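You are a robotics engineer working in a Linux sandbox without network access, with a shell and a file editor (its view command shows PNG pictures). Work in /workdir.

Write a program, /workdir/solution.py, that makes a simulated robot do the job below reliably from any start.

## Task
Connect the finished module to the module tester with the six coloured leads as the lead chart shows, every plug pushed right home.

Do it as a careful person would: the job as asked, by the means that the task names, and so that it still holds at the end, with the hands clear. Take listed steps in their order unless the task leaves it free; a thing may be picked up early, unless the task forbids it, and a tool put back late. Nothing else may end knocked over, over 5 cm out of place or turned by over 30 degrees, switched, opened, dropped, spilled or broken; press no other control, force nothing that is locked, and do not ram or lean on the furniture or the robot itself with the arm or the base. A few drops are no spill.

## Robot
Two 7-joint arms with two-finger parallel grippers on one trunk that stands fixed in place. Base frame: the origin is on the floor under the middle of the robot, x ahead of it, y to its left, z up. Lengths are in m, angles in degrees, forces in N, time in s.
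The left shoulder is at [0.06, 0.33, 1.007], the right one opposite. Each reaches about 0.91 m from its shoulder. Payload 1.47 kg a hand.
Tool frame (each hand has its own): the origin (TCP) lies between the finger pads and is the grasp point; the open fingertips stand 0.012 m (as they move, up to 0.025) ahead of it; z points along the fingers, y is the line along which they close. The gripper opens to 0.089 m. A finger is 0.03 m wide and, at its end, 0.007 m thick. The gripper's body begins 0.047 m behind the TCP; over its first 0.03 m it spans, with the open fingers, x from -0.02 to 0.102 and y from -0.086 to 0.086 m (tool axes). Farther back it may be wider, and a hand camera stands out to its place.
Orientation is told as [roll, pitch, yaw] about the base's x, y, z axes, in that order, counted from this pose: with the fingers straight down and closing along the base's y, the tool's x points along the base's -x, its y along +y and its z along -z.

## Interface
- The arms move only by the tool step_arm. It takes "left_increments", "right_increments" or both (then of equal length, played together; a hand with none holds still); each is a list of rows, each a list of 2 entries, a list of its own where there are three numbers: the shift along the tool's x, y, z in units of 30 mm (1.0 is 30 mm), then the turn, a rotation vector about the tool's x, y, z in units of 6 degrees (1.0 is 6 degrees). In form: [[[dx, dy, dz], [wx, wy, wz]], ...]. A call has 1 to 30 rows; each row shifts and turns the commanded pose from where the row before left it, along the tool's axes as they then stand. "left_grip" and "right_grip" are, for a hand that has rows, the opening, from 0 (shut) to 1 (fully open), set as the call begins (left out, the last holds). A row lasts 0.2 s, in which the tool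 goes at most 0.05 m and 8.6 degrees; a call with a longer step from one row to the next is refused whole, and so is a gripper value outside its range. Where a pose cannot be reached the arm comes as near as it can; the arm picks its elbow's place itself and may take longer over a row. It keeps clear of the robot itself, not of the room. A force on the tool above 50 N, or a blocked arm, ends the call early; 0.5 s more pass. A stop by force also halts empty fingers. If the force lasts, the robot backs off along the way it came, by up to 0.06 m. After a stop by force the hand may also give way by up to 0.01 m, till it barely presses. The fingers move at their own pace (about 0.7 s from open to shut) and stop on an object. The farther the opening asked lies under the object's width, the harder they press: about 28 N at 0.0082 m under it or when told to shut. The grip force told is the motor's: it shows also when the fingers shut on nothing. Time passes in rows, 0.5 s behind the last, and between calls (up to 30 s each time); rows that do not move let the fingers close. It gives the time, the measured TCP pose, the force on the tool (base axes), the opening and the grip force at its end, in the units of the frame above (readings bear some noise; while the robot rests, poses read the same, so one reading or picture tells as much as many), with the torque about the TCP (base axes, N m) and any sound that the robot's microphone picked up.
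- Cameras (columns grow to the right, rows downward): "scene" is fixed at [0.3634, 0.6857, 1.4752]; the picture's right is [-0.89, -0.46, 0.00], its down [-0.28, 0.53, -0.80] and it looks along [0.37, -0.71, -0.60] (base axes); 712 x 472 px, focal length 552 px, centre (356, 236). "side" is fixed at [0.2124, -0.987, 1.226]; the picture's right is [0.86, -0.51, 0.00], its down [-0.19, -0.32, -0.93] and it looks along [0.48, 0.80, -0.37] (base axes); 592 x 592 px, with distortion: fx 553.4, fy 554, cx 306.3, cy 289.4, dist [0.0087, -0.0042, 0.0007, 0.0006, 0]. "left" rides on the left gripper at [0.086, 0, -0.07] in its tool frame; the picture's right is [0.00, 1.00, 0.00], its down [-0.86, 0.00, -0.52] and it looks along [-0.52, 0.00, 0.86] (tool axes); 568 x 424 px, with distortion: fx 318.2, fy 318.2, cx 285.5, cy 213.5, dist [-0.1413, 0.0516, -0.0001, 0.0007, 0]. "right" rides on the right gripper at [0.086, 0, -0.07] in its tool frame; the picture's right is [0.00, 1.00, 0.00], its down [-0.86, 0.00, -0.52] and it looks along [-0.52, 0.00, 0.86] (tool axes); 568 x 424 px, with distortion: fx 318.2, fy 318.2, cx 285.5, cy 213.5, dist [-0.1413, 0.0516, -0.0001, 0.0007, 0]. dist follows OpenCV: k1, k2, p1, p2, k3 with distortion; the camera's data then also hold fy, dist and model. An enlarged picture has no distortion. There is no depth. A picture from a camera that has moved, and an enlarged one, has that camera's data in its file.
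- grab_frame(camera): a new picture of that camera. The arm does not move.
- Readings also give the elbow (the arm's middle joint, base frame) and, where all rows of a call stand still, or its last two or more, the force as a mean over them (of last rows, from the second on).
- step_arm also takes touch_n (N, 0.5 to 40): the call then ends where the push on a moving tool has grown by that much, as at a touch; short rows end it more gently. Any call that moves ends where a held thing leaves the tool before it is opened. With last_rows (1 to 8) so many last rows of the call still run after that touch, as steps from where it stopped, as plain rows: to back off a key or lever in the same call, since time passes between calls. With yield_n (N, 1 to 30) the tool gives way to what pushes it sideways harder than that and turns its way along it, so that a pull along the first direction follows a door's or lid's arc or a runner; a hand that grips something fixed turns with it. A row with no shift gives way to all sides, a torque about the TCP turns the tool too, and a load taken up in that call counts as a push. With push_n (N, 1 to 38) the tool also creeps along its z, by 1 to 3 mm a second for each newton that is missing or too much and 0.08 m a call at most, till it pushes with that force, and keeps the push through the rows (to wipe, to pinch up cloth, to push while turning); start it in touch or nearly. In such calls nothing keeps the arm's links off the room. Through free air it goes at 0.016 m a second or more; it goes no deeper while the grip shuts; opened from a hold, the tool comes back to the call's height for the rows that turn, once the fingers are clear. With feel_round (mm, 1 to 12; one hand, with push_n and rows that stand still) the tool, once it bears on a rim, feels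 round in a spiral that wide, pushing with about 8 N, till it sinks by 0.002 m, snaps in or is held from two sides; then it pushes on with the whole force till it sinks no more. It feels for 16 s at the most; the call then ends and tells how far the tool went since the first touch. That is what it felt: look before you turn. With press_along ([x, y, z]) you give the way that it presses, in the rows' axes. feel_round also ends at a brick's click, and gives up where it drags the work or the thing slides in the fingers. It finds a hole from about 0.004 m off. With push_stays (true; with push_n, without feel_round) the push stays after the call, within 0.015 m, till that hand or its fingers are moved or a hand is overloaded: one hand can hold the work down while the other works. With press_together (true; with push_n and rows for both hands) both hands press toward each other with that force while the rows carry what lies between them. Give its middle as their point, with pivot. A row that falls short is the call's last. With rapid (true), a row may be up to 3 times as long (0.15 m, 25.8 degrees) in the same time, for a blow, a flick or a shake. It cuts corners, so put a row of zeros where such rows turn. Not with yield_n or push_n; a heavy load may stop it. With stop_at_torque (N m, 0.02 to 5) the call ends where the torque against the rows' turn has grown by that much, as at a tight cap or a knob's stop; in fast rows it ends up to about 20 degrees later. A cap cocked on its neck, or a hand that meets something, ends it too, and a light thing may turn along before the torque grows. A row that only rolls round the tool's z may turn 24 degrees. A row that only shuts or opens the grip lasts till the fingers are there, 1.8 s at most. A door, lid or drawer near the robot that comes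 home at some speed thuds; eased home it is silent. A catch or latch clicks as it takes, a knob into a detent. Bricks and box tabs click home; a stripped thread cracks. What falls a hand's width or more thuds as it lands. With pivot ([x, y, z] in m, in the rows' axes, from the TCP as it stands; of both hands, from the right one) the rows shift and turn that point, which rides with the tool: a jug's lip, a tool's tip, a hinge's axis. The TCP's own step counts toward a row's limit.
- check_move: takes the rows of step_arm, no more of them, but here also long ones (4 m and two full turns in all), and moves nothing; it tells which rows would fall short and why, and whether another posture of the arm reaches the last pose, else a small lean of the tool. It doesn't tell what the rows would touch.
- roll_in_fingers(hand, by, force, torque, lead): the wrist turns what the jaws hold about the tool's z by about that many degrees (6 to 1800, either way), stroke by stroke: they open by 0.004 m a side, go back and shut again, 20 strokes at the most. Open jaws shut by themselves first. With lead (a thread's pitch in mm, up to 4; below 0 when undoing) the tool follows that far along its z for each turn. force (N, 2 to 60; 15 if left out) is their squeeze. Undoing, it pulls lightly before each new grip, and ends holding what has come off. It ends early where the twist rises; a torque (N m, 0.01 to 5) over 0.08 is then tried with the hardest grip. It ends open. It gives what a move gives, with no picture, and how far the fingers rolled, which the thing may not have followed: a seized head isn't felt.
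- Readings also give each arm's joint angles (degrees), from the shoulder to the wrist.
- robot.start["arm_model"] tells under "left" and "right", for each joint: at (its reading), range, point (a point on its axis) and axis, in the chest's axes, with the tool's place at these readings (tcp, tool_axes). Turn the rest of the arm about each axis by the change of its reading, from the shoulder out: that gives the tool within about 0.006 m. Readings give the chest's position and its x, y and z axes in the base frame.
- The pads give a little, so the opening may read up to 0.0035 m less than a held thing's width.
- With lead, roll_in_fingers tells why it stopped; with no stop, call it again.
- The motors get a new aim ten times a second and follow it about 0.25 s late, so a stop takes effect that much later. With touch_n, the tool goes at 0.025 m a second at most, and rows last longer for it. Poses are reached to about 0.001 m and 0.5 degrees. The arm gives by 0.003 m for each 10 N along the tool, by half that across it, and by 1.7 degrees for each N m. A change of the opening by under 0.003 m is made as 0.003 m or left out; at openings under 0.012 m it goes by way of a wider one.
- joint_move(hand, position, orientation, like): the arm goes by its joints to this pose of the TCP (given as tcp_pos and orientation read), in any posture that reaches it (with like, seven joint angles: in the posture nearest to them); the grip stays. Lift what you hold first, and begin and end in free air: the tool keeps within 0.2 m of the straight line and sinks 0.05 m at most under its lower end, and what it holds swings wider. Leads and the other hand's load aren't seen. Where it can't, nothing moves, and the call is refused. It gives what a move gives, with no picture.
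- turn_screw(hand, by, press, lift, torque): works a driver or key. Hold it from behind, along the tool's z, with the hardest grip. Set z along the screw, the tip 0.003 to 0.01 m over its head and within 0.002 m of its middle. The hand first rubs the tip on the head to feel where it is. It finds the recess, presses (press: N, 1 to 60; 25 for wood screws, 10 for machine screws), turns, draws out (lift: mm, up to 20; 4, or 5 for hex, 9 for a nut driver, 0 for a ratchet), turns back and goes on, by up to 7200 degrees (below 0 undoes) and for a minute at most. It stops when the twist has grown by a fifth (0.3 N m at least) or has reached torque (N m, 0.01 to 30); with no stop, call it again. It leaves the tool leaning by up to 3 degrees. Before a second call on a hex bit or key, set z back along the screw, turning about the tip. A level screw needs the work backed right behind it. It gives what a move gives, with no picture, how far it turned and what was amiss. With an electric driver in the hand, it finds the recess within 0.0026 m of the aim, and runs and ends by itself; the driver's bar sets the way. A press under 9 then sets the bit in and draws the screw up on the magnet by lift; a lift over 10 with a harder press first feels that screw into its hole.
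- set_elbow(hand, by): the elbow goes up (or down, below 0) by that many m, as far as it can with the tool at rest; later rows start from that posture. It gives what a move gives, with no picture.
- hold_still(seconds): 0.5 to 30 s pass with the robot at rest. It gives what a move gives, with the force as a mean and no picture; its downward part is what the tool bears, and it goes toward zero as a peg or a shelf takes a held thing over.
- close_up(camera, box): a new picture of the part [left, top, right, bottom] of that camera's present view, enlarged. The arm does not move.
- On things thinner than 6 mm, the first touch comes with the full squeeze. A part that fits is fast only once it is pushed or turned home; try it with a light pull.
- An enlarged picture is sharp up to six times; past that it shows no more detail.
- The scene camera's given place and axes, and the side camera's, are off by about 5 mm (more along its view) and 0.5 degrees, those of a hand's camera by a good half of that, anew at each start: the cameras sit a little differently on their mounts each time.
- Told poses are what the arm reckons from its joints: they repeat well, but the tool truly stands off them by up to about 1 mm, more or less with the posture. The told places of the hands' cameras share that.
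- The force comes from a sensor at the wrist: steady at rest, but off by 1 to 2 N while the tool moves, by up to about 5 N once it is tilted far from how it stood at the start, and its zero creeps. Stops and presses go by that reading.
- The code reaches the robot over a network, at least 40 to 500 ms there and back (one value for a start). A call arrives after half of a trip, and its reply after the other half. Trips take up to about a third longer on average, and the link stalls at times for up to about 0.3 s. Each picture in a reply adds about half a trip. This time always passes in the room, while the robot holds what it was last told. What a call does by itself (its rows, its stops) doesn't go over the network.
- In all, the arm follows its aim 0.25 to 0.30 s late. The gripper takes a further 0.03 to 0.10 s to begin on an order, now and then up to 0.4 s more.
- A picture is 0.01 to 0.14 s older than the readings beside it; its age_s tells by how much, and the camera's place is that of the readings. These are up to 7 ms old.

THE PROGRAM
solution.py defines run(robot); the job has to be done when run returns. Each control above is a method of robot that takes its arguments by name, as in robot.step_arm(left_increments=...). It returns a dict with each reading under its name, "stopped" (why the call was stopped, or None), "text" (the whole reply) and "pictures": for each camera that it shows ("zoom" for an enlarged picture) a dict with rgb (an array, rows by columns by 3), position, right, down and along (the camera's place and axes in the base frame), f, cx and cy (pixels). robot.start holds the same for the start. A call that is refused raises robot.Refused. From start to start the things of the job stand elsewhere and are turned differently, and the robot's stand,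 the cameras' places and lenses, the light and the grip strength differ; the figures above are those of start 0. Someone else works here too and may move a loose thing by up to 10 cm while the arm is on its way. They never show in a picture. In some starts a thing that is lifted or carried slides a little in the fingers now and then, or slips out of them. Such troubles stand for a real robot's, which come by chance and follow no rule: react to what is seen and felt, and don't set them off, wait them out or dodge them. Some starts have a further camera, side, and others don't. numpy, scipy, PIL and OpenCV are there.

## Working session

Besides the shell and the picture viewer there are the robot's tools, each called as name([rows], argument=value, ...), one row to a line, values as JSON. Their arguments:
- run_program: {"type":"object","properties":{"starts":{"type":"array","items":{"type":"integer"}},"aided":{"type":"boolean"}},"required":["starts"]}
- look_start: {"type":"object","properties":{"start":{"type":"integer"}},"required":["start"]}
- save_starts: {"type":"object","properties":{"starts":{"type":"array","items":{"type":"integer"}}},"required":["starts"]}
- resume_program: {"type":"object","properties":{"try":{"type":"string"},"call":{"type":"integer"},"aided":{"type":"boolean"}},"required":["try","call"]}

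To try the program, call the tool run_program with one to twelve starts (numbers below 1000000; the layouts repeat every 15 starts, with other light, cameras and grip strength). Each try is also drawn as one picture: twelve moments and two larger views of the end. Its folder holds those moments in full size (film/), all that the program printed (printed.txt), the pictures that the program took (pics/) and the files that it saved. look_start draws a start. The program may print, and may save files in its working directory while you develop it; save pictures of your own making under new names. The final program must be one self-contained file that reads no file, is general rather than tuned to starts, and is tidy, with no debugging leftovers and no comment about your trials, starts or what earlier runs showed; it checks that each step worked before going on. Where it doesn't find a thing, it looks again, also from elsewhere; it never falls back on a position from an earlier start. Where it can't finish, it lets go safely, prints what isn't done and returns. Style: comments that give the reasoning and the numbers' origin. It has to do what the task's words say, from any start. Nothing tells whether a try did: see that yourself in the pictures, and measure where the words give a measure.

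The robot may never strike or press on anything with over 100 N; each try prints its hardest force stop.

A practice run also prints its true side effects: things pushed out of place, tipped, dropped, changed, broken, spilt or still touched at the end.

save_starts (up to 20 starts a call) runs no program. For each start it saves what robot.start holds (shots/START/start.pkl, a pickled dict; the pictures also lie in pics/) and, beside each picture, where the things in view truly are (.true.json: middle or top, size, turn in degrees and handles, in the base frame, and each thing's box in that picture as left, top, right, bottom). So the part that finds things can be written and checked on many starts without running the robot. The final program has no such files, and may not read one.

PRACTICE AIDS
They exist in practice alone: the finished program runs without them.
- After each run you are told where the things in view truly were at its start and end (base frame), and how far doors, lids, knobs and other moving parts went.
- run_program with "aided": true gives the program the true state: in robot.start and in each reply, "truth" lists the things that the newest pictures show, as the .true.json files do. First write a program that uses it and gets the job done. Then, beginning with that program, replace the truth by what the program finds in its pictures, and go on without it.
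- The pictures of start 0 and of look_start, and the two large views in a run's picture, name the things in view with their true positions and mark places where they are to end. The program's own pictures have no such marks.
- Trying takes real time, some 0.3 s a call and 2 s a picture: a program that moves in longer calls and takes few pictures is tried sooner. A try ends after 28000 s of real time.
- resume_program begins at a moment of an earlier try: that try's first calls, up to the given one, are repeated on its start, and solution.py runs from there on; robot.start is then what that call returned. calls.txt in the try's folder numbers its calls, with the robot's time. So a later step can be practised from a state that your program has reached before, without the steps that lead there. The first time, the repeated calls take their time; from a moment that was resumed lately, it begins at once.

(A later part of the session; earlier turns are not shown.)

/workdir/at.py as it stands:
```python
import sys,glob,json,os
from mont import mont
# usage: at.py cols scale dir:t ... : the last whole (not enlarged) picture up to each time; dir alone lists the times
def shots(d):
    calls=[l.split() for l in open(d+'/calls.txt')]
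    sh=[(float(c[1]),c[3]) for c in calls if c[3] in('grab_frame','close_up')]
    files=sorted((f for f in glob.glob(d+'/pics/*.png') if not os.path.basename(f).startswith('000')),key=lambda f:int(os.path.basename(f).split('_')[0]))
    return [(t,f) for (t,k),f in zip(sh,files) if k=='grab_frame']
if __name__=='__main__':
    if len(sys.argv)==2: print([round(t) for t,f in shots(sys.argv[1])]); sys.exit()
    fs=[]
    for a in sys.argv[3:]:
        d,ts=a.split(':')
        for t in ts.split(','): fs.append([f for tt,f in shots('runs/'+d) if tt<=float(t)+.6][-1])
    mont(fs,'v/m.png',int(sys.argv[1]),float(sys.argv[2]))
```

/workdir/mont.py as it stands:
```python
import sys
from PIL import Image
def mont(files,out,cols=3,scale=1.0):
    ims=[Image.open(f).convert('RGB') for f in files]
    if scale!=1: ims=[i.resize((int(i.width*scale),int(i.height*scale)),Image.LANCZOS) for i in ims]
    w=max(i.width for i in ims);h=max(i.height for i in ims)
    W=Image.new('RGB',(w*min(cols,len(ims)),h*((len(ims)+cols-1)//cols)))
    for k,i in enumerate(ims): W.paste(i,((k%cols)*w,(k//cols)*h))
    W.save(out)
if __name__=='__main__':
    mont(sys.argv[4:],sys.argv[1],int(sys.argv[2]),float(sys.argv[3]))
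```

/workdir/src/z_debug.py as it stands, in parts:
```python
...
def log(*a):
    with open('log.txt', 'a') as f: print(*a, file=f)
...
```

View /workdir/v/m.png

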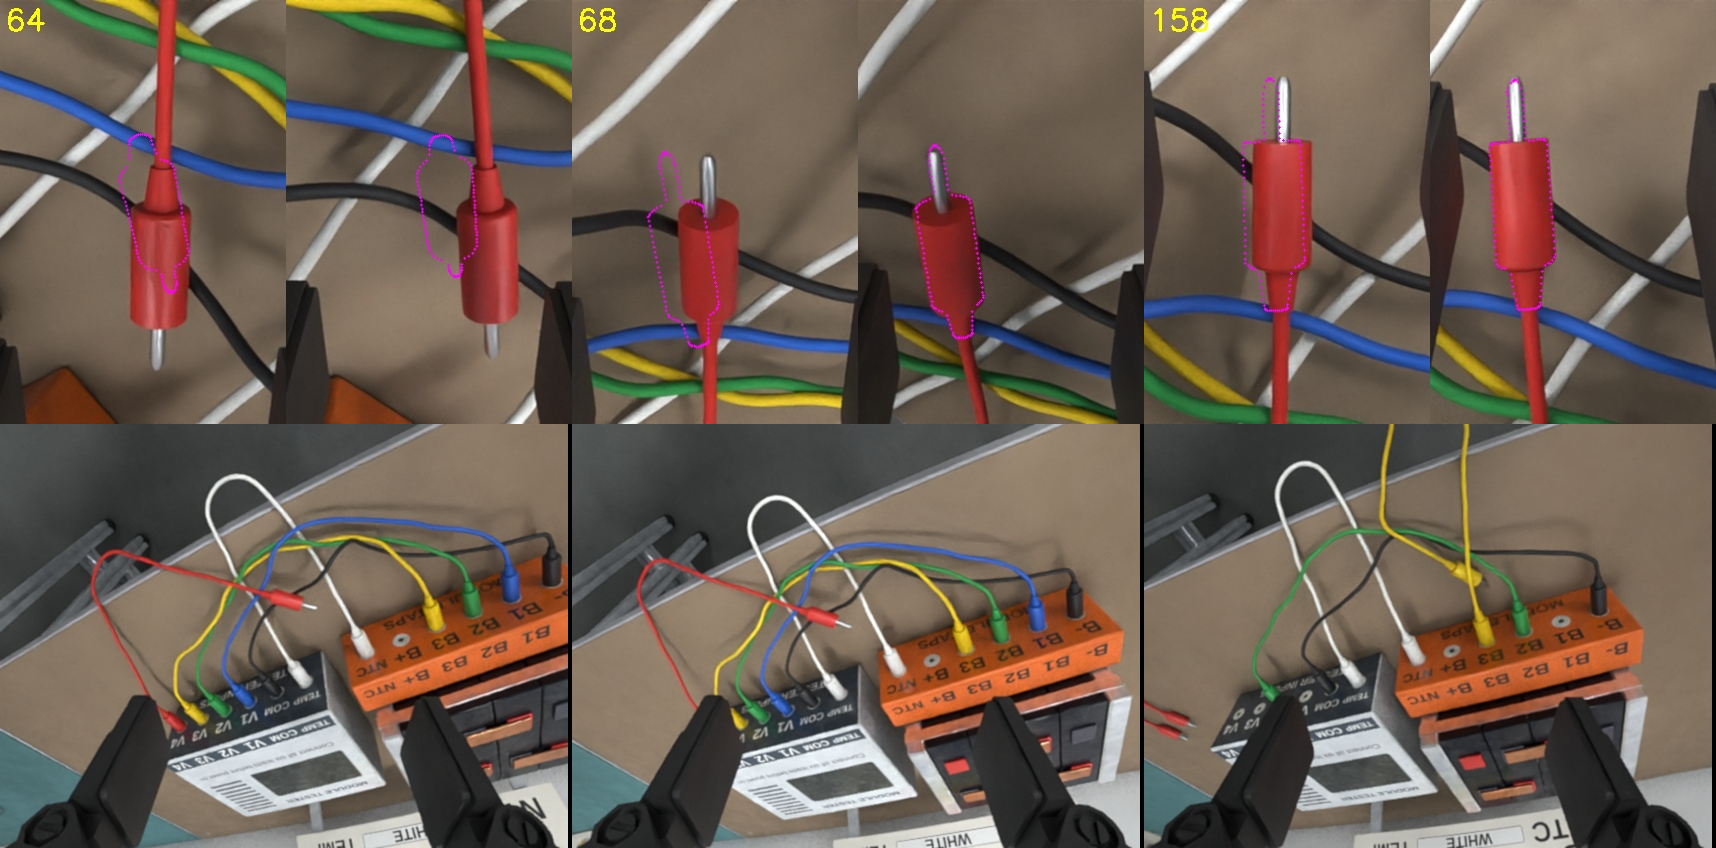

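```bash
cd /workdir && grep -A26 '^@878s' runs/025_start15/log.txt | grep -v '  seen' | cut -c1-170;  grep -A22 '^@1374s' runs/025_start15/log.txt | grep -v '  seen' | cut -c1-170; echo ----18; grep -A26 '^@920s' runs/025_start18/log.txt | grep -v '  seen' | cut -c1-170; echo ---25;  grep -A12 '^@1337s' runs/025_start25/log.txt | grep -v '  seen' | cut -c1-170; echo; for s in 15 16 18 22 24 25 26 27 28 29 34 38; do grep -h 'felt: short' runs/025_start$s/log.txt | awk '{gsub(/[][]/,""); printf "%.1f ", $3}'; echo; done; for s in 18 27 26; do python at.py runs/025_start$s; done
```

```text
@878s yellow [-0.017  0.363] 43 -> module left rear fwd 4 0
  hover 2 q 0.95 moved [ 0.382  0.014 -0.623] 1 rise 0.9 z 6.8 
  [d31]
  took: short 1.6 0.0149
  in hand [ 1.565  0.059 -0.577] rise 2.2 yaw 0.0 q 0.77 0.0149 
  [d32]
  [d33]
  socket [[0.735 0.345 0.   ]]
  press 10: [-11.249  -0.999  20.716] went [0.0045, -0.0008, 0.0003] heard None  [-3.831 -1.579 -5.   ]
  felt: short [3.04  0.93  0.108]
  press 13: [-7.071 -0.406 21.116] heard None  [-10.718   2.307   2.9  ]
  press 17: [-6.776 -0.292 21.416] heard None  [-16.003   1.862   3.2  ]
  press 20: [-6.581 -0.183 21.516] heard None  [-18.327   0.153   0.3  ]
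  press 13: [-6.686 -0.087 21.416] heard None  [-12.949  -1.4    -1.7  ]
  press 1: [-7.385 -0.12  20.916] heard None  [-2.495 -2.318  0.1  ]
  seat yellow gap 3.54 q 0.9 fill 1.0 
  [d34]
  NOTE box module [0.074 0.138 0.   ] 0.0
  took: short -1.0 0.0149
  press 13: [-6.268 -0.124 18.716] heard snap  [-12.85    5.111   5.3  ]
  press 13: [-6.268 -0.124 18.716] heard None  [-13.331   4.689   4.4  ]
  press 1: [-6.377  0.072 18.516] heard None  [-0.1   -0.005 -0.1  ]
  seat yellow gap -0.9 q 0.78 fill 1.0 
  [d35]
@1374s yellow [0.144 0.386] 46 -> module left rear fwd 16 -7
  hover 2 q 0.91 moved [ 0.188  0.786 -0.184] 1 rise 0.6 z 7.3 
  [d38]
  took: short 0.7 0.0149
  in hand [ 8.42  -0.616 -1.705] rise -5.4 yaw -0.0 q 0.85 0.0149 
  [d39]
  [d40]
  socket [[1.313 0.239 0.   ]]
  press 10: [-26.314  -1.991  24.116] went [0.0027, -0.0013, 0.0018] heard None  [-9.224  2.476  1.9  ]
  felt: short [ 3.928  1.764 -1.201]
  seat yellow gap 7.45 q 0.48 fill 0.41 
  [d41]
  NOTE box module [0.22  0.216 0.   ] 0.0
  missed: short -0.8 0.0
  TROUBLE the yellow plug was not gripped cleanly
  TROUBLE no plug of the yellow lead can be taken
----18
@920s yellow [-0.075  0.292] 98 -> module left rear fwd 4 0
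  hover 2 q 0.87 moved [0.912 0.226 0.139] -1 rise 0.0 z 7.5 
  [d36]
  took: short 1.0 0.0148
  in hand [ 0.632 -0.504 -0.909] rise 1.1 yaw 0.4 q 0.93 0.0148 
  [d37]
  [d38]
  socket [[0.417 0.113 0.   ]]
  press 10: [-11.287  -0.31   20.406] went [0.0051, -0.0002, 0.0003] heard None  [-2.505  0.578  0.6  ]
  felt: short [ 3.578  0.364 -0.104]
  press 13: [-9.388 -0.193 18.406] heard None  [-12.933   3.686   4.5  ]
  press 17: [-9.092  0.209 18.806] heard None  [-18.013   1.441   0.7  ]
  press 20: [-8.893  0.311 18.806] heard None  [-20.208   0.822   1.2  ]
  press 13: [-8.893  0.311 18.706] heard None  [-12.188  -1.408  -1.7  ]
  press 1: [-9.491  0.106 17.806] heard None  [-1.403  0.388  0.5  ]
  seat yellow gap 4.18 q 0.89 fill 1.0 
  [d39]
  NOTE box module [ 0.254 -0.005  0.   ] 0.0
  took: short -0.1 0.0148
  press 13: [-10.587  -0.191  18.606] heard None  [-11.327   3.      5.1  ]
  press 17: [-6.492  0.346 19.106] heard snap  [-16.11    1.058   1.6  ]
  press 13: [-6.492  0.346 19.006] heard None  [-12.699  -0.212   0.2  ]
  press 1: [-6.589  0.045 18.506] heard None  [-2.62   2.277  1.7  ]
  seat yellow gap -0.15 q 0.9 fill 1.0 
  [d40]
---25
@1337s red [-0.064  0.019] 40 -> module right rear fwd 16 0
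  hover 2 q 0.91 moved [-1.19   1.04   4.734] -2 rise -18.8 z 12.1 
  [d53]
  took: short 0.4 0.0148
  NOTE carry [ 0.608 -0.071  0.78  38.016 -2.3   -0.4  ] [1.4, 0.8, 1.8] stopped in row 1 (right hand): the held thing left the tool; the commanded pose is now the measur
  NOTE lay: bears 11.0
  laid 21.6 True
  TROUBLE the red plug did not get there
  NOTE box module [0.632 0.13  0.   ] 0.0
  NOTE box tester [-0.106 -0.112  0.   ] 0.0
@1384s red [-0.079  0.011] 52 -> module right rear fwd 4 -7
  hover 1 q 0.88 moved [-0.761  2.091  3.659] -6 rise -19.1 z 11.1 

4.7 4.0 4.0 4.6 4.3 4.0 3.0 3.9 2.9 3.9 4.7 4.2 4.2 -2.8 
4.1 5.6 4.9 3.1 5.0 2.3 2.0 4.6 2.5 4.5 2.9 5.7 
5.4 4.4 4.5 -0.4 3.2 4.7 3.9 5.1 3.6 3.6 4.2 4.4 4.5 
4.2 5.9 4.2 3.4 3.3 3.8 3.7 4.6 3.4 3.9 4.5 3.5 
3.7 4.5 4.9 4.5 5.1 3.9 3.7 2.0 3.2 -0.9 3.8 2.7 2.1 2.9 
6.0 4.7 5.4 4.3 5.1 3.3 3.9 4.8 4.4 5.7 4.4 4.7 
3.8 -0.8 4.2 4.2 2.4 4.1 3.6 4.7 3.3 4.4 -0.7 4.0 
4.3 4.6 5.0 4.0 2.7 4.5 3.4 4.0 3.8 3.9 4.9 3.8 
4.6 7.4 4.7 3.8 4.0 3.6 7.1 3.1 3.8 3.8 3.8 7.2 
4.0 8.8 4.0 3.8 5.2 3.1 4.1 4.2 3.8 4.7 5.1 3.6 
3.9 4.1 -1.1 3.5 4.1 4.1 4.3 2.7 2.0 3.8 2.8 2.6 
3.5 6.3 4.5 4.0 2.3 2.9 3.8 3.1 4.0 4.2 4.0 4.3 
[12, 14, 16, 18, 21, 24, 26, 33, 35, 37, 40, 43, 45, 47, 56, 59, 62, 75, 78, 82, 93, 184, 187, 191, 203, 206, 210, 280, 337, 410, 493, 497, 569, 632, 693, 697, 766, 839, 911, 913, 917, 920, 989, 1026, 1029, 1041, 1052, 1055, 1067, 1070, 1074, 1077, 1079, 1088, 1091, 1097, 1100, 1106, 1108, 1111, 1124, 1126, 1138, 1141, 1145, 1147, 1150, 1158, 1161, 1168, 1170, 1176, 1178, 1181, 1194, 1196, 1208, 1211, 1215, 1218, 1220, 1229, 1232, 1238, 1241, 1249, 1337, 1346, 1355, 1357, 1361, 1364, 1429, 1496, 1561, 1565, 1631, 1697, 1765, 1786]
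[10, 13, 16, 19, 22, 25, 28, 37, 40, 43, 46, 50, 53, 56, 66, 70, 74, 88, 92, 96, 109, 165, 262, 336, 425, 502, 507, 587, 598, 602, 607, 611, 616, 630, 634, 644, 648, 653, 657, 663, 673, 677, 687, 690, 695, 699, 705, 718, 722, 733, 736, 741, 746, 751, 761, 765, 774, 778, 783, 787, 793, 806, 810, 821, 824, 830, 834, 839, 850, 854, 859, 965, 970, 1042, 1138, 1229, 1234, 1296, 1376, 1457, 1462, 1533, 1609, 1692, 1696, 1770, 1841, 1918, 1944]
[10, 13, 16, 19, 23, 26, 29, 39, 42, 45, 48, 52, 55, 58, 70, 75, 79, 92, 97, 101, 189, 280, 370, 451, 456, 528, 613, 685, 690, 765, 852, 855, 868, 881, 885, 898, 902, 920, 924, 927, 936, 940, 948, 952, 958, 963, 996, 1057, 1133, 1139, 1221, 1315, 1393, 1398, 1481, 1484, 1488, 1492, 1496, 1509, 1513, 1524, 1527, 1531, 1536, 1597, 1687, 1766, 1793]
```

```bash
cd /workdir && python mont.py v/m.png 4 0.8 runs/025_start15/d038_hover_yellow.jpg runs/025_start15/d039_hand_yellow.jpg runs/025_start15/d040_socket_yellow.jpg runs/025_start15/d041_seat_yellow.jpg $(python - <<'E'
from at import shots
for d,ts in (('15',(1001,1030)),('18',(1026,1052)),('27',(587,598)),('26',(852,963))):
  s=shots('runs/025_start'+d)
  for t in ts: print([f for tt,f in s if tt<=t+.6][-1])
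E
)
```

```text
(no output)
```

View /workdir/v/m.png

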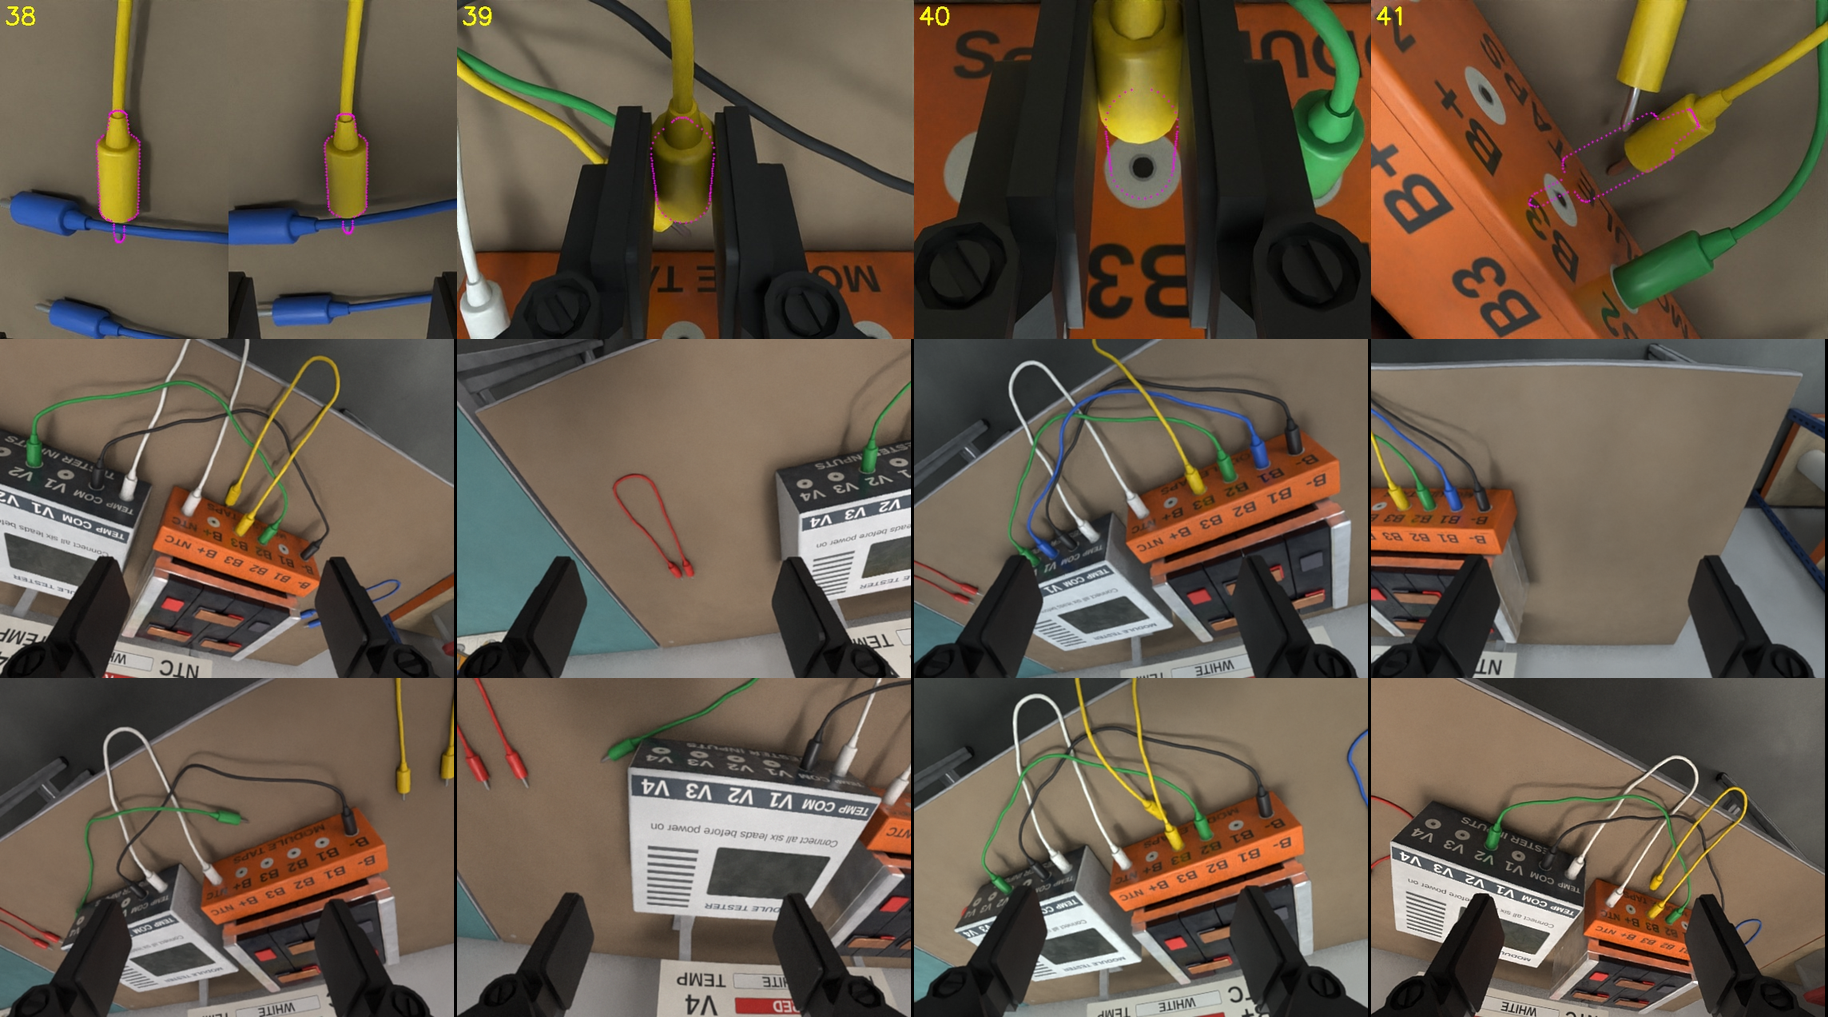

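```bash
cd /workdir && cat src/a_base.py | sed -n 1,254p
```

```text
"""Connect the battery module to the module tester with the six test leads.

The hands' cameras measure the two boxes and find the plugs. Lead by lead, each plug is taken from
above, laid nearer first if need be, felt into its socket, pushed until it snaps, and then looked at.
Cords spring and drag, so every plug is looked at afresh before it is taken.
"""
from collections import Counter
from contextlib import suppress
from functools import cached_property
from itertools import chain, islice, permutations, product

import cv2
import numpy as np
from scipy.optimize import least_squares
from scipy.spatial.transform import Rotation

# The lead chart: colour -> (module socket, tester socket).
CHART = {"black": ("B-", "COM"), "blue": ("B1", "V1"), "green": ("B2", "V2"),
         "yellow": ("B3", "V3"), "red": ("B+", "V4"), "white": ("NTC", "TEMP")}
# The socket labels as printed on the two fronts, from left to right.
LABELS = {"module": ("B-", "B1", "B2", "B3", "B+", "NTC"),
          "tester": ("TEMP", "COM", "V1", "V2", "V3", "V4")}

# Sizes of the equipment (m), measured in calibrated close pictures.
PITCH = 0.038            # from socket to socket
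SOCKET_HEIGHT = 0.045    # socket axis over the bench
LID = {"module": 0.04, "tester": 0.047}      # the top's front edge over the socket axis
RING_RADIUS, HOLE_RADIUS = 0.009, 0.0025
PLUG_RADIUS = 0.0075
BODY_HALF = 0.015        # the plug's body is 30 mm long; its middle is the plug's origin
PIN_TIP = 0.031          # the pin stands 16 mm out of the body

CELL = 0.001             # of the maps that show things from above
WIDE_OPEN = 0.089
UP = np.array([0.0, 0.0, 1.0])
FINGERS_DOWN = np.diag([-1.0, 1.0, -1.0])


class Trouble(Exception):
    """A step did not work; whoever catches this looks again or gives up."""


class Stuck(Trouble):
    """Nothing was found that could be done, so doing the same again will hardly help."""


def heading(yaw):
    return np.array([np.cos(np.radians(yaw)), np.sin(np.radians(yaw)), 0.0])


def bearing(vector):
    return np.degrees(np.arctan2(vector[1], vector[0]))


def wrap(angle, middle=0.0):
    return (angle - middle + 180.0) % 360.0 - 180.0 + middle


def pose(position, yaw, tilt, lean=0.0):
    """A hand pose. Yaw is not wrapped, so it also tells which way round the wrist is wound.

    At a positive tilt the fingers point along the yaw's heading and the camera trails low; lean
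    turns the hand about that heading.
    """
    return np.array([*position, yaw, tilt, lean])


def axes_of(hand_pose):
    yaw, tilt, lean = hand_pose[3:]
    return Rotation.from_euler("ZXY", [yaw, lean, -tilt], degrees=True).as_matrix() @ FINGERS_DOWN


def pose_from(position, turn, near_yaw):
    """The hand pose that is turned so from the one with the fingers straight down."""
    yaw, lean, pitch = turn.as_euler("ZXY", degrees=True)
    return pose(position, wrap(yaw, near_yaw), -pitch, lean)


def shifted(hand_pose, shift):
    return hand_pose + np.r_[shift, 0.0, 0.0, 0.0]


class View:
    """One picture with its camera, corrected by the camera's offset on its mount."""

    def __init__(self, picture, offset, bench_tint=None):
        self.rgb, self.bench_tint = picture["rgb"].astype(np.float32), bench_tint
        told = Rotation.from_matrix(np.column_stack([picture[k] for k in ("right", "down", "along")]))
        self.at = picture["position"] + told.apply(offset[:3])
        self.axes = (told * Rotation.from_rotvec(offset[3:])).as_matrix()
        self.focal = np.array([picture["f"], picture.get("fy", picture["f"])])
        self.centre = np.array([picture["cx"], picture["cy"]])
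        self.dist = np.array(picture.get("dist", np.zeros(5)), float)

    def project(self, points):
        """Pixels of points; what lies behind the camera or far outside its view lands off the picture."""
        local = (np.asarray(points) - self.at) @ self.axes
        x, y = np.moveaxis(local[..., :2] / np.maximum(local[..., 2:], 1e-4), -1, 0)
        k1, k2, p1, p2, k3 = self.dist
        r2 = np.minimum(x * x + y * y, 2.0)
        radial = 1 + r2 * (k1 + r2 * (k2 + r2 * k3))
        bent = np.stack([x * radial + 2 * p1 * x * y + p2 * (r2 + 2 * x * x),
                         y * radial + 2 * p2 * x * y + p1 * (r2 + 2 * y * y)], -1)
        return np.clip(bent * self.focal + self.centre, -5000, 5000)

    def sample(self, pixels, image=None):
        image = self.rgb if image is None else image
        return cv2.remap(image, np.float32(pixels), None, cv2.INTER_LINEAR)

    @cached_property
    def colours(self):
        return colour_maps(self)

    @cached_property
    def soft(self):
        """The picture for finding edges: the root evens out light and shade, and hue counts
        threefold, since shadows have edges but no hue."""
        soft = np.sqrt(cv2.GaussianBlur(self.rgb, (0, 0), 1.2))
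        return soft + 2 * (soft - soft.mean(-1, keepdims=True))


class Arm:
    """One arm, with the pose it was last sent to and the calibration of its camera."""

    # Elbow up, clear of the bench, wrist wound so that it can turn freely toward the middle.
    PARK_JOINTS = [-17, -13, 0, 125, 0, 68, -137]

    def __init__(self, robot, name):
        self.robot, self.name = robot, name
        self.side = 1 if name == "left" else -1
        self.shoulder = np.array(robot.start["chest position"]) + robot.start["arm_model"][name]["point"][0]
        self.park_pose = pose([0.45, 0.45 * self.side, 1.0], 60 * self.side, 0)
        self.camera_offset = np.zeros(6)
        self.bench_tint = None                     # as this arm's camera sees it
        self.reply = robot.start
        self.aim = self.measured(0.0)
        self.parked = False
        self.strained = False                      # a move was stopped by a force that could have shifted a box
        self.first_picture = robot.start["pictures"][name]
        self.mount = {key: (self.first_picture[key] - self.aim[:3] * (key == "position")) @ axes_of(self.aim)
                      for key in ("position", "right", "down", "along")}

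    def read(self, what):
        return self.reply[f"{self.name}_{what}"]

    def measured(self, near_yaw):
        turn = Rotation.from_euler("xyz", self.read("orientation"), degrees=True)
        return pose_from(self.read("tcp_pos"), turn, near_yaw)

    def trace(self, path, step, turn):
        """The poses, one a row, from the present aim through the path's corners."""
        poses = [self.aim]
        for corner in path:
            change = corner - poses[-1]
            count = max(np.linalg.norm(change[:3]) / step, np.linalg.norm(change[3:]) / turn, 1)
            poses += list(np.linspace(poses[-1], corner, int(np.ceil(count)) + 1)[1:])
        return poses

    @staticmethod
    def rows(poses):
        """Rows for step_arm: shifts in units of 30 mm, turns in units of 6 degrees."""
        rows = []
        for a, b in zip(poses, poses[1:]):
            turn = Rotation.from_matrix(axes_of(a).T @ axes_of(b)).as_rotvec(degrees=True)
            rows.append([((b - a)[:3] @ axes_of(a) / 0.03).tolist(), (turn / 6).tolist()])
        return rows

    def reaches(self, hand_pose):
        """A quick test from the link lengths: the wrist lies 0.247 m behind the TCP and 0.076 m off
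        the tool's axis, and gets 0.64 m from the shoulder."""
        fingers = axes_of(hand_pose)[:, 2]
        wrist = hand_pose[:3] - 0.247 * fingers - self.shoulder
        along = wrist @ fingers
        return np.hypot(along, np.linalg.norm(wrist - along * fingers) - 0.076) < 0.637

    def drawn_in(self, hand_pose):
        """The pose, moved toward the shoulder as far as is needed to bring it within reach."""
        inward = -heading(bearing(hand_pose[:3] - self.shoulder))
        nearer = (shifted(hand_pose, step * inward) for step in np.arange(0, 0.3, 0.01))
        return next(filter(self.reaches, nearer), hand_pose)

    def wound(self, yaw, position):
        """This yaw as the wrist reaches it from the park posture. Its end stop lies some 30 degrees
        to the inside of the line from the shoulder."""
        return wrap(yaw, bearing(position - self.shoulder) + 152 * self.side)

    def can_follow(self, path):
        rows = self.rows(self.trace(path, 0.6, 40.0))
        try:
            return "every row is in reach" in self.robot.check_move(**{f"{self.name}_increments": rows})["text"]
        except self.robot.Refused:
            return False

    def send(self, poses, **options):
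        """One call of step_arm. Later rows count from the pose then read, so errors do not add up."""
        self.parked = False
        try:
            self.reply = self.robot.step_arm(**{f"{self.name}_increments": self.rows([self.aim, *poses])}, **options)
        except self.robot.Refused as refusal:
            raise Trouble(f"the {self.name} arm refused a move: {refusal}")
        self.aim = self.measured((self.aim[3] + poses[-1][3]) / 2)
        self.strained |= bool(self.reply["stopped"]) and "push_n" not in options and options.get("touch_n", 50) > 5

    def go(self, *path, step=0.04, opening=None, settle=0, **options):
        """Follow the path, then rest for so many rows. Tells whether the whole of it was run."""
        poses = self.trace([*path, *[path[-1]] * settle], step, 7.0)
        if opening is not None:
            options[f"{self.name}_grip"] = opening / WIDE_OPEN
        while len(poses) > 1:
            self.send(poses[1:31], **options)
            # The arm gives 3 mm for each 10 N, so only a larger miss means that it fell short.
            give = 0.005 + 0.0004 * np.linalg.norm(self.read("ft_force"))
            miss = self.aim - poses[:31][-1]
            if self.reply["stopped"] or np.linalg.norm(miss[:3]) > give or np.abs(miss[3:]).max() > 3:
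                return False
            poses = self.trace(poses[31:], 1.001 * step, 7.01)
        return True

    def must_go(self, *path, **options):
        if not self.go(*path, **options):
            raise Trouble(f"the {self.name} arm did not get there ({self.reply['stopped'] or 'out of reach'})")

    def grip(self, opening):
        self.go(self.aim, opening=opening)
        return self.read("width")

    def reset_posture(self):
        """From a place well clear of the bench: go by the joints to the known park posture."""
        try:
            self.reply = self.robot.joint_move(hand=self.name, position=self.park_pose[:3].tolist(),
                                               orientation=[0, 0, float(self.park_pose[3])], like=self.PARK_JOINTS)
        except self.robot.Refused as refusal:
            raise Trouble(f"the {self.name} arm cannot be parked: {refusal}")
        self.aim = self.measured(self.park_pose[3])
        self.parked = True

    def picture(self, box=None):
        if box is None:
            return self.robot.grab_frame(camera=self.name)["pictures"][self.name]
        return self.robot.close_up(camera=self.name, box=box)["pictures"]["zoom"]

    def look(self):
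        return View(self.picture(), self.camera_offset, self.bench_tint)

    def look_at(self, point, radius):
        """An enlarged picture of what lies within radius of a point."""
        axes = axes_of(self.aim)
        camera = View({**self.first_picture, **{key: axes @ self.mount[key] for key in ("right", "down", "along")},
                       "position": self.aim[:3] + axes @ self.mount["position"]}, self.camera_offset)
        size = np.array(camera.rgb.shape[1::-1])
        half = min(radius * camera.focal[0] / np.linalg.norm(point - camera.at), size[1] / 2 - 1)
        middle = np.clip(camera.project(point), half, size - half)
        box = np.r_[middle - half, middle + half].astype(int).tolist()
        return View(self.picture(box), self.camera_offset, self.bench_tint)
```

```bash
cd /workdir && python - <<'E'
import re,glob,numpy as np
S=[];H=[]
for f in glob.glob('runs/02[125]_start*/log.txt'):
    for l in open(f):
        m=re.match(r'  seat (\w+) gap (\S+) q (\S+) fill (\S+)',l)
        if m: S.append((float(m[4]),float(m[3]),float(m[2]),m[1],f[5:17]))
        m=re.match(r'  in hand \[(.*?)\] rise (\S+) yaw (\S+) q (\S+)',l)
        if m: H.append(([round(float(x),1) for x in m[1].split()],float(m[2]),float(m[4]),f[5:17]))
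print(len(S)); print([s for s in sorted(S) if s[0]>0.05][:14]); print([s for s in sorted(S,key=lambda s:s[1]) if s[0]>0.05][:8]); print([s for s in sorted(S,key=lambda s:-s[2]) if s[0]>0.05][:25])
print(len(H)); print(sorted(H,key=lambda h:-abs(h[0][0]))[:10]); print(sorted(H,key=lambda h:-abs(h[1]))[:8]); print(sorted(H,key=lambda h:h[2])[:8])
E
grep -B1 -A3 '^@1847s\|^@1933s' runs/025_start15/log.txt | cut -c1-150; grep 'seen red' runs/025_start15/log.txt | tail -8
```

```text
407
[(0.41, 0.48, 7.45, 'yellow', '025_start15/'), (0.81, 0.7, -0.08, 'black', '021_start32/'), (0.81, 0.73, -0.3, 'black', '025_start29/'), (0.82, 0.72, -1.04, 'black', '025_start25/'), (0.83, 0.69, -0.9, 'green', '025_start15/'), (0.84, 0.68, -0.15, 'black', '021_start32/'), (0.84, 0.69, -0.57, 'black', '025_start26/'), (0.84, 0.72, -0.33, 'black', '025_start29/'), (0.84, 0.78, -0.54, 'black', '025_start27/'), (0.84, 0.9, 0.2, 'black', '025_start38/'), (0.85, 0.72, -0.93, 'black', '025_start25/'), (0.85, 0.84, 0.17, 'black', '025_start38/'), (0.85, 0.85, 0.17, 'black', '025_start38/'), (0.86, 0.81, 0.36, 'black', '025_start29/')]
[(0.41, 0.48, 7.45, 'yellow', '025_start15/'), (1.0, 0.58, -0.85, 'white', '025_start38/'), (0.98, 0.59, -0.71, 'white', '022_start20/'), (1.0, 0.6, 0.76, 'white', '022_start20/'), (1.0, 0.6, -1.06, 'white', '025_start34/'), (1.0, 0.6, -0.96, 'white', '025_start22/'), (1.0, 0.61, -0.82, 'white', '025_start29/'), (1.0, 0.61, -1.11, 'white', '025_start38/')]
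[(0.41, 0.48, 7.45, 'yellow', '025_start15/'), (1.0, 0.89, 4.18, 'yellow', '025_start18/'), (1.0, 0.7, 4.07, 'white', '025_start29/'), (1.0, 0.9, 3.54, 'yellow', '025_start15/'), (1.0, 0.78, 2.52, 'white', '025_start28/'), (1.0, 0.8, 2.39, 'red', '025_start28/'), (1.0, 0.9, 1.95, 'yellow', '025_start28/'), (1.0, 0.86, 1.15, 'green', '025_start25/'), (1.0, 0.75, 1.09, 'blue', '022_start20/'), (1.0, 0.84, 1.0, 'white', '025_start25/'), (1.0, 0.83, 0.98, 'green', '025_start24/'), (0.98, 0.68, 0.96, 'white', '025_start38/'), (1.0, 0.82, 0.85, 'green', '025_start25/'), (1.0, 0.6, 0.76, 'white', '022_start20/'), (1.0, 0.89, 0.75, 'yellow', '025_start38/'), (1.0, 0.72, 0.64, 'white', '025_start25/'), (1.0, 0.9, 0.63, 'yellow', '025_start38/'), (1.0, 0.88, 0.59, 'yellow', '025_start38/'), (0.96, 0.75, 0.55, 'black', '025_start25/'), (1.0, 0.88, 0.51, 'yellow', '025_start16/'), (0.97, 0.82, 0.51, 'black', '025_start25/'), (1.0, 0.74, 0.48, 'white', '025_start29/'), (1.0, 0.89, 0.45, 'green', '025_start15/'), (0.96, 0.84, 0.43, 'yellow', '025_start29/'), (0.86, 0.89, 0.43, 'black', '025_start38/')]
176
[([8.4, -0.6, -1.7], -5.4, 0.85, '025_start15/'), ([-1.9, -0.1, -0.6], 0.5, 0.9, '025_start27/'), ([1.6, 0.1, -0.6], 2.2, 0.77, '025_start15/'), ([1.5, 0.8, -0.7], 1.6, 0.94, '025_start25/'), ([-1.4, -0.3, -0.3], 2.9, 0.74, '025_start27/'), ([-1.4, 1.6, -0.1], -0.7, 0.88, '025_start25/'), ([1.4, -0.3, -0.3], 1.2, 0.88, '025_start24/'), ([1.3, 0.4, 0.5], 3.5, 0.87, '025_start38/'), ([1.3, 0.4, -1.0], 1.1, 0.89, '025_start38/'), ([1.3, 0.1, -0.3], 0.8, 0.88, '025_start15/')]
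[([-0.1, 0.4, -1.1], 8.0, 0.94, '025_start38/'), ([8.4, -0.6, -1.7], -5.4, 0.85, '025_start15/'), ([1.0, -0.7, -0.1], 4.5, 0.94, '025_start38/'), ([1.0, -0.0, -0.2], 3.9, 0.85, '025_start18/'), ([1.0, 0.3, 0.1], 3.6, 0.87, '025_start26/'), ([1.3, 0.4, 0.5], 3.5, 0.87, '025_start38/'), ([-0.2, 0.3, -0.1], 3.5, 0.74, '025_start16/'), ([-1.4, -0.3, -0.3], 2.9, 0.74, '025_start27/')]
[([0.7, -0.3, -0.1], 0.7, 0.68, '025_start29/'), ([0.2, -0.2, -0.0], -0.2, 0.69, '025_start34/'), ([1.1, 1.4, -0.4], 1.6, 0.7, '022_start20/'), ([0.6, 0.6, -0.3], 1.3, 0.71, '025_start15/'), ([0.1, -0.3, 0.2], 2.2, 0.71, '022_start20/'), ([-0.2, 0.3, -0.5], 1.3, 0.71, '025_start24/'), ([-0.2, 0.2, -0.5], 2.0, 0.73, '025_start26/'), ([-0.2, 1.7, -0.4], 0.3, 0.73, '025_start26/')]
  seen red [ 0.849 -0.553  0.748] 0 1.11 1.0 
@1847s red [ 0.166 -0.422] 0 -> (array([-0.055, -0.007]), 24) right body back -30 26
  hover 2 q 0.89 moved [ -3.592 -24.015  -1.165] 9 rise -0.5 z 6.2 
  [d56]
  TROUBLE the red plug needs another grip
--
  seen red [ 0.849 -0.553  0.748] 0 1.1 1.0 
@1933s red [ 0.165 -0.422] 0 -> (array([-0.055, -0.007]), 24) right body back -50 26
  hover 2 q 0.88 moved [-0.693  0.395 -0.751] 0 rise -0.1 z 6.7 
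  [d59]
  took: short 1.7 0.0149
  seen red [ 0.847 -0.577  0.748] 10 1.14 1.0 
  seen red [ 0.848 -0.553  0.748] 0 1.12 1.0 
  seen red [ 0.847 -0.577  0.748] 11 1.15 1.0 
  seen red [ 0.849 -0.553  0.748] 0 1.11 1.0 
  seen red [ 0.847 -0.577  0.748] 10 1.14 1.0 
  seen red [ 0.849 -0.553  0.748] 0 1.1 1.0 
  seen red [ 0.672 -0.443  0.747] -49 1.16 1.0 
  seen red [ 0.62  -0.125  0.748] 49 1.16 0.83 
```

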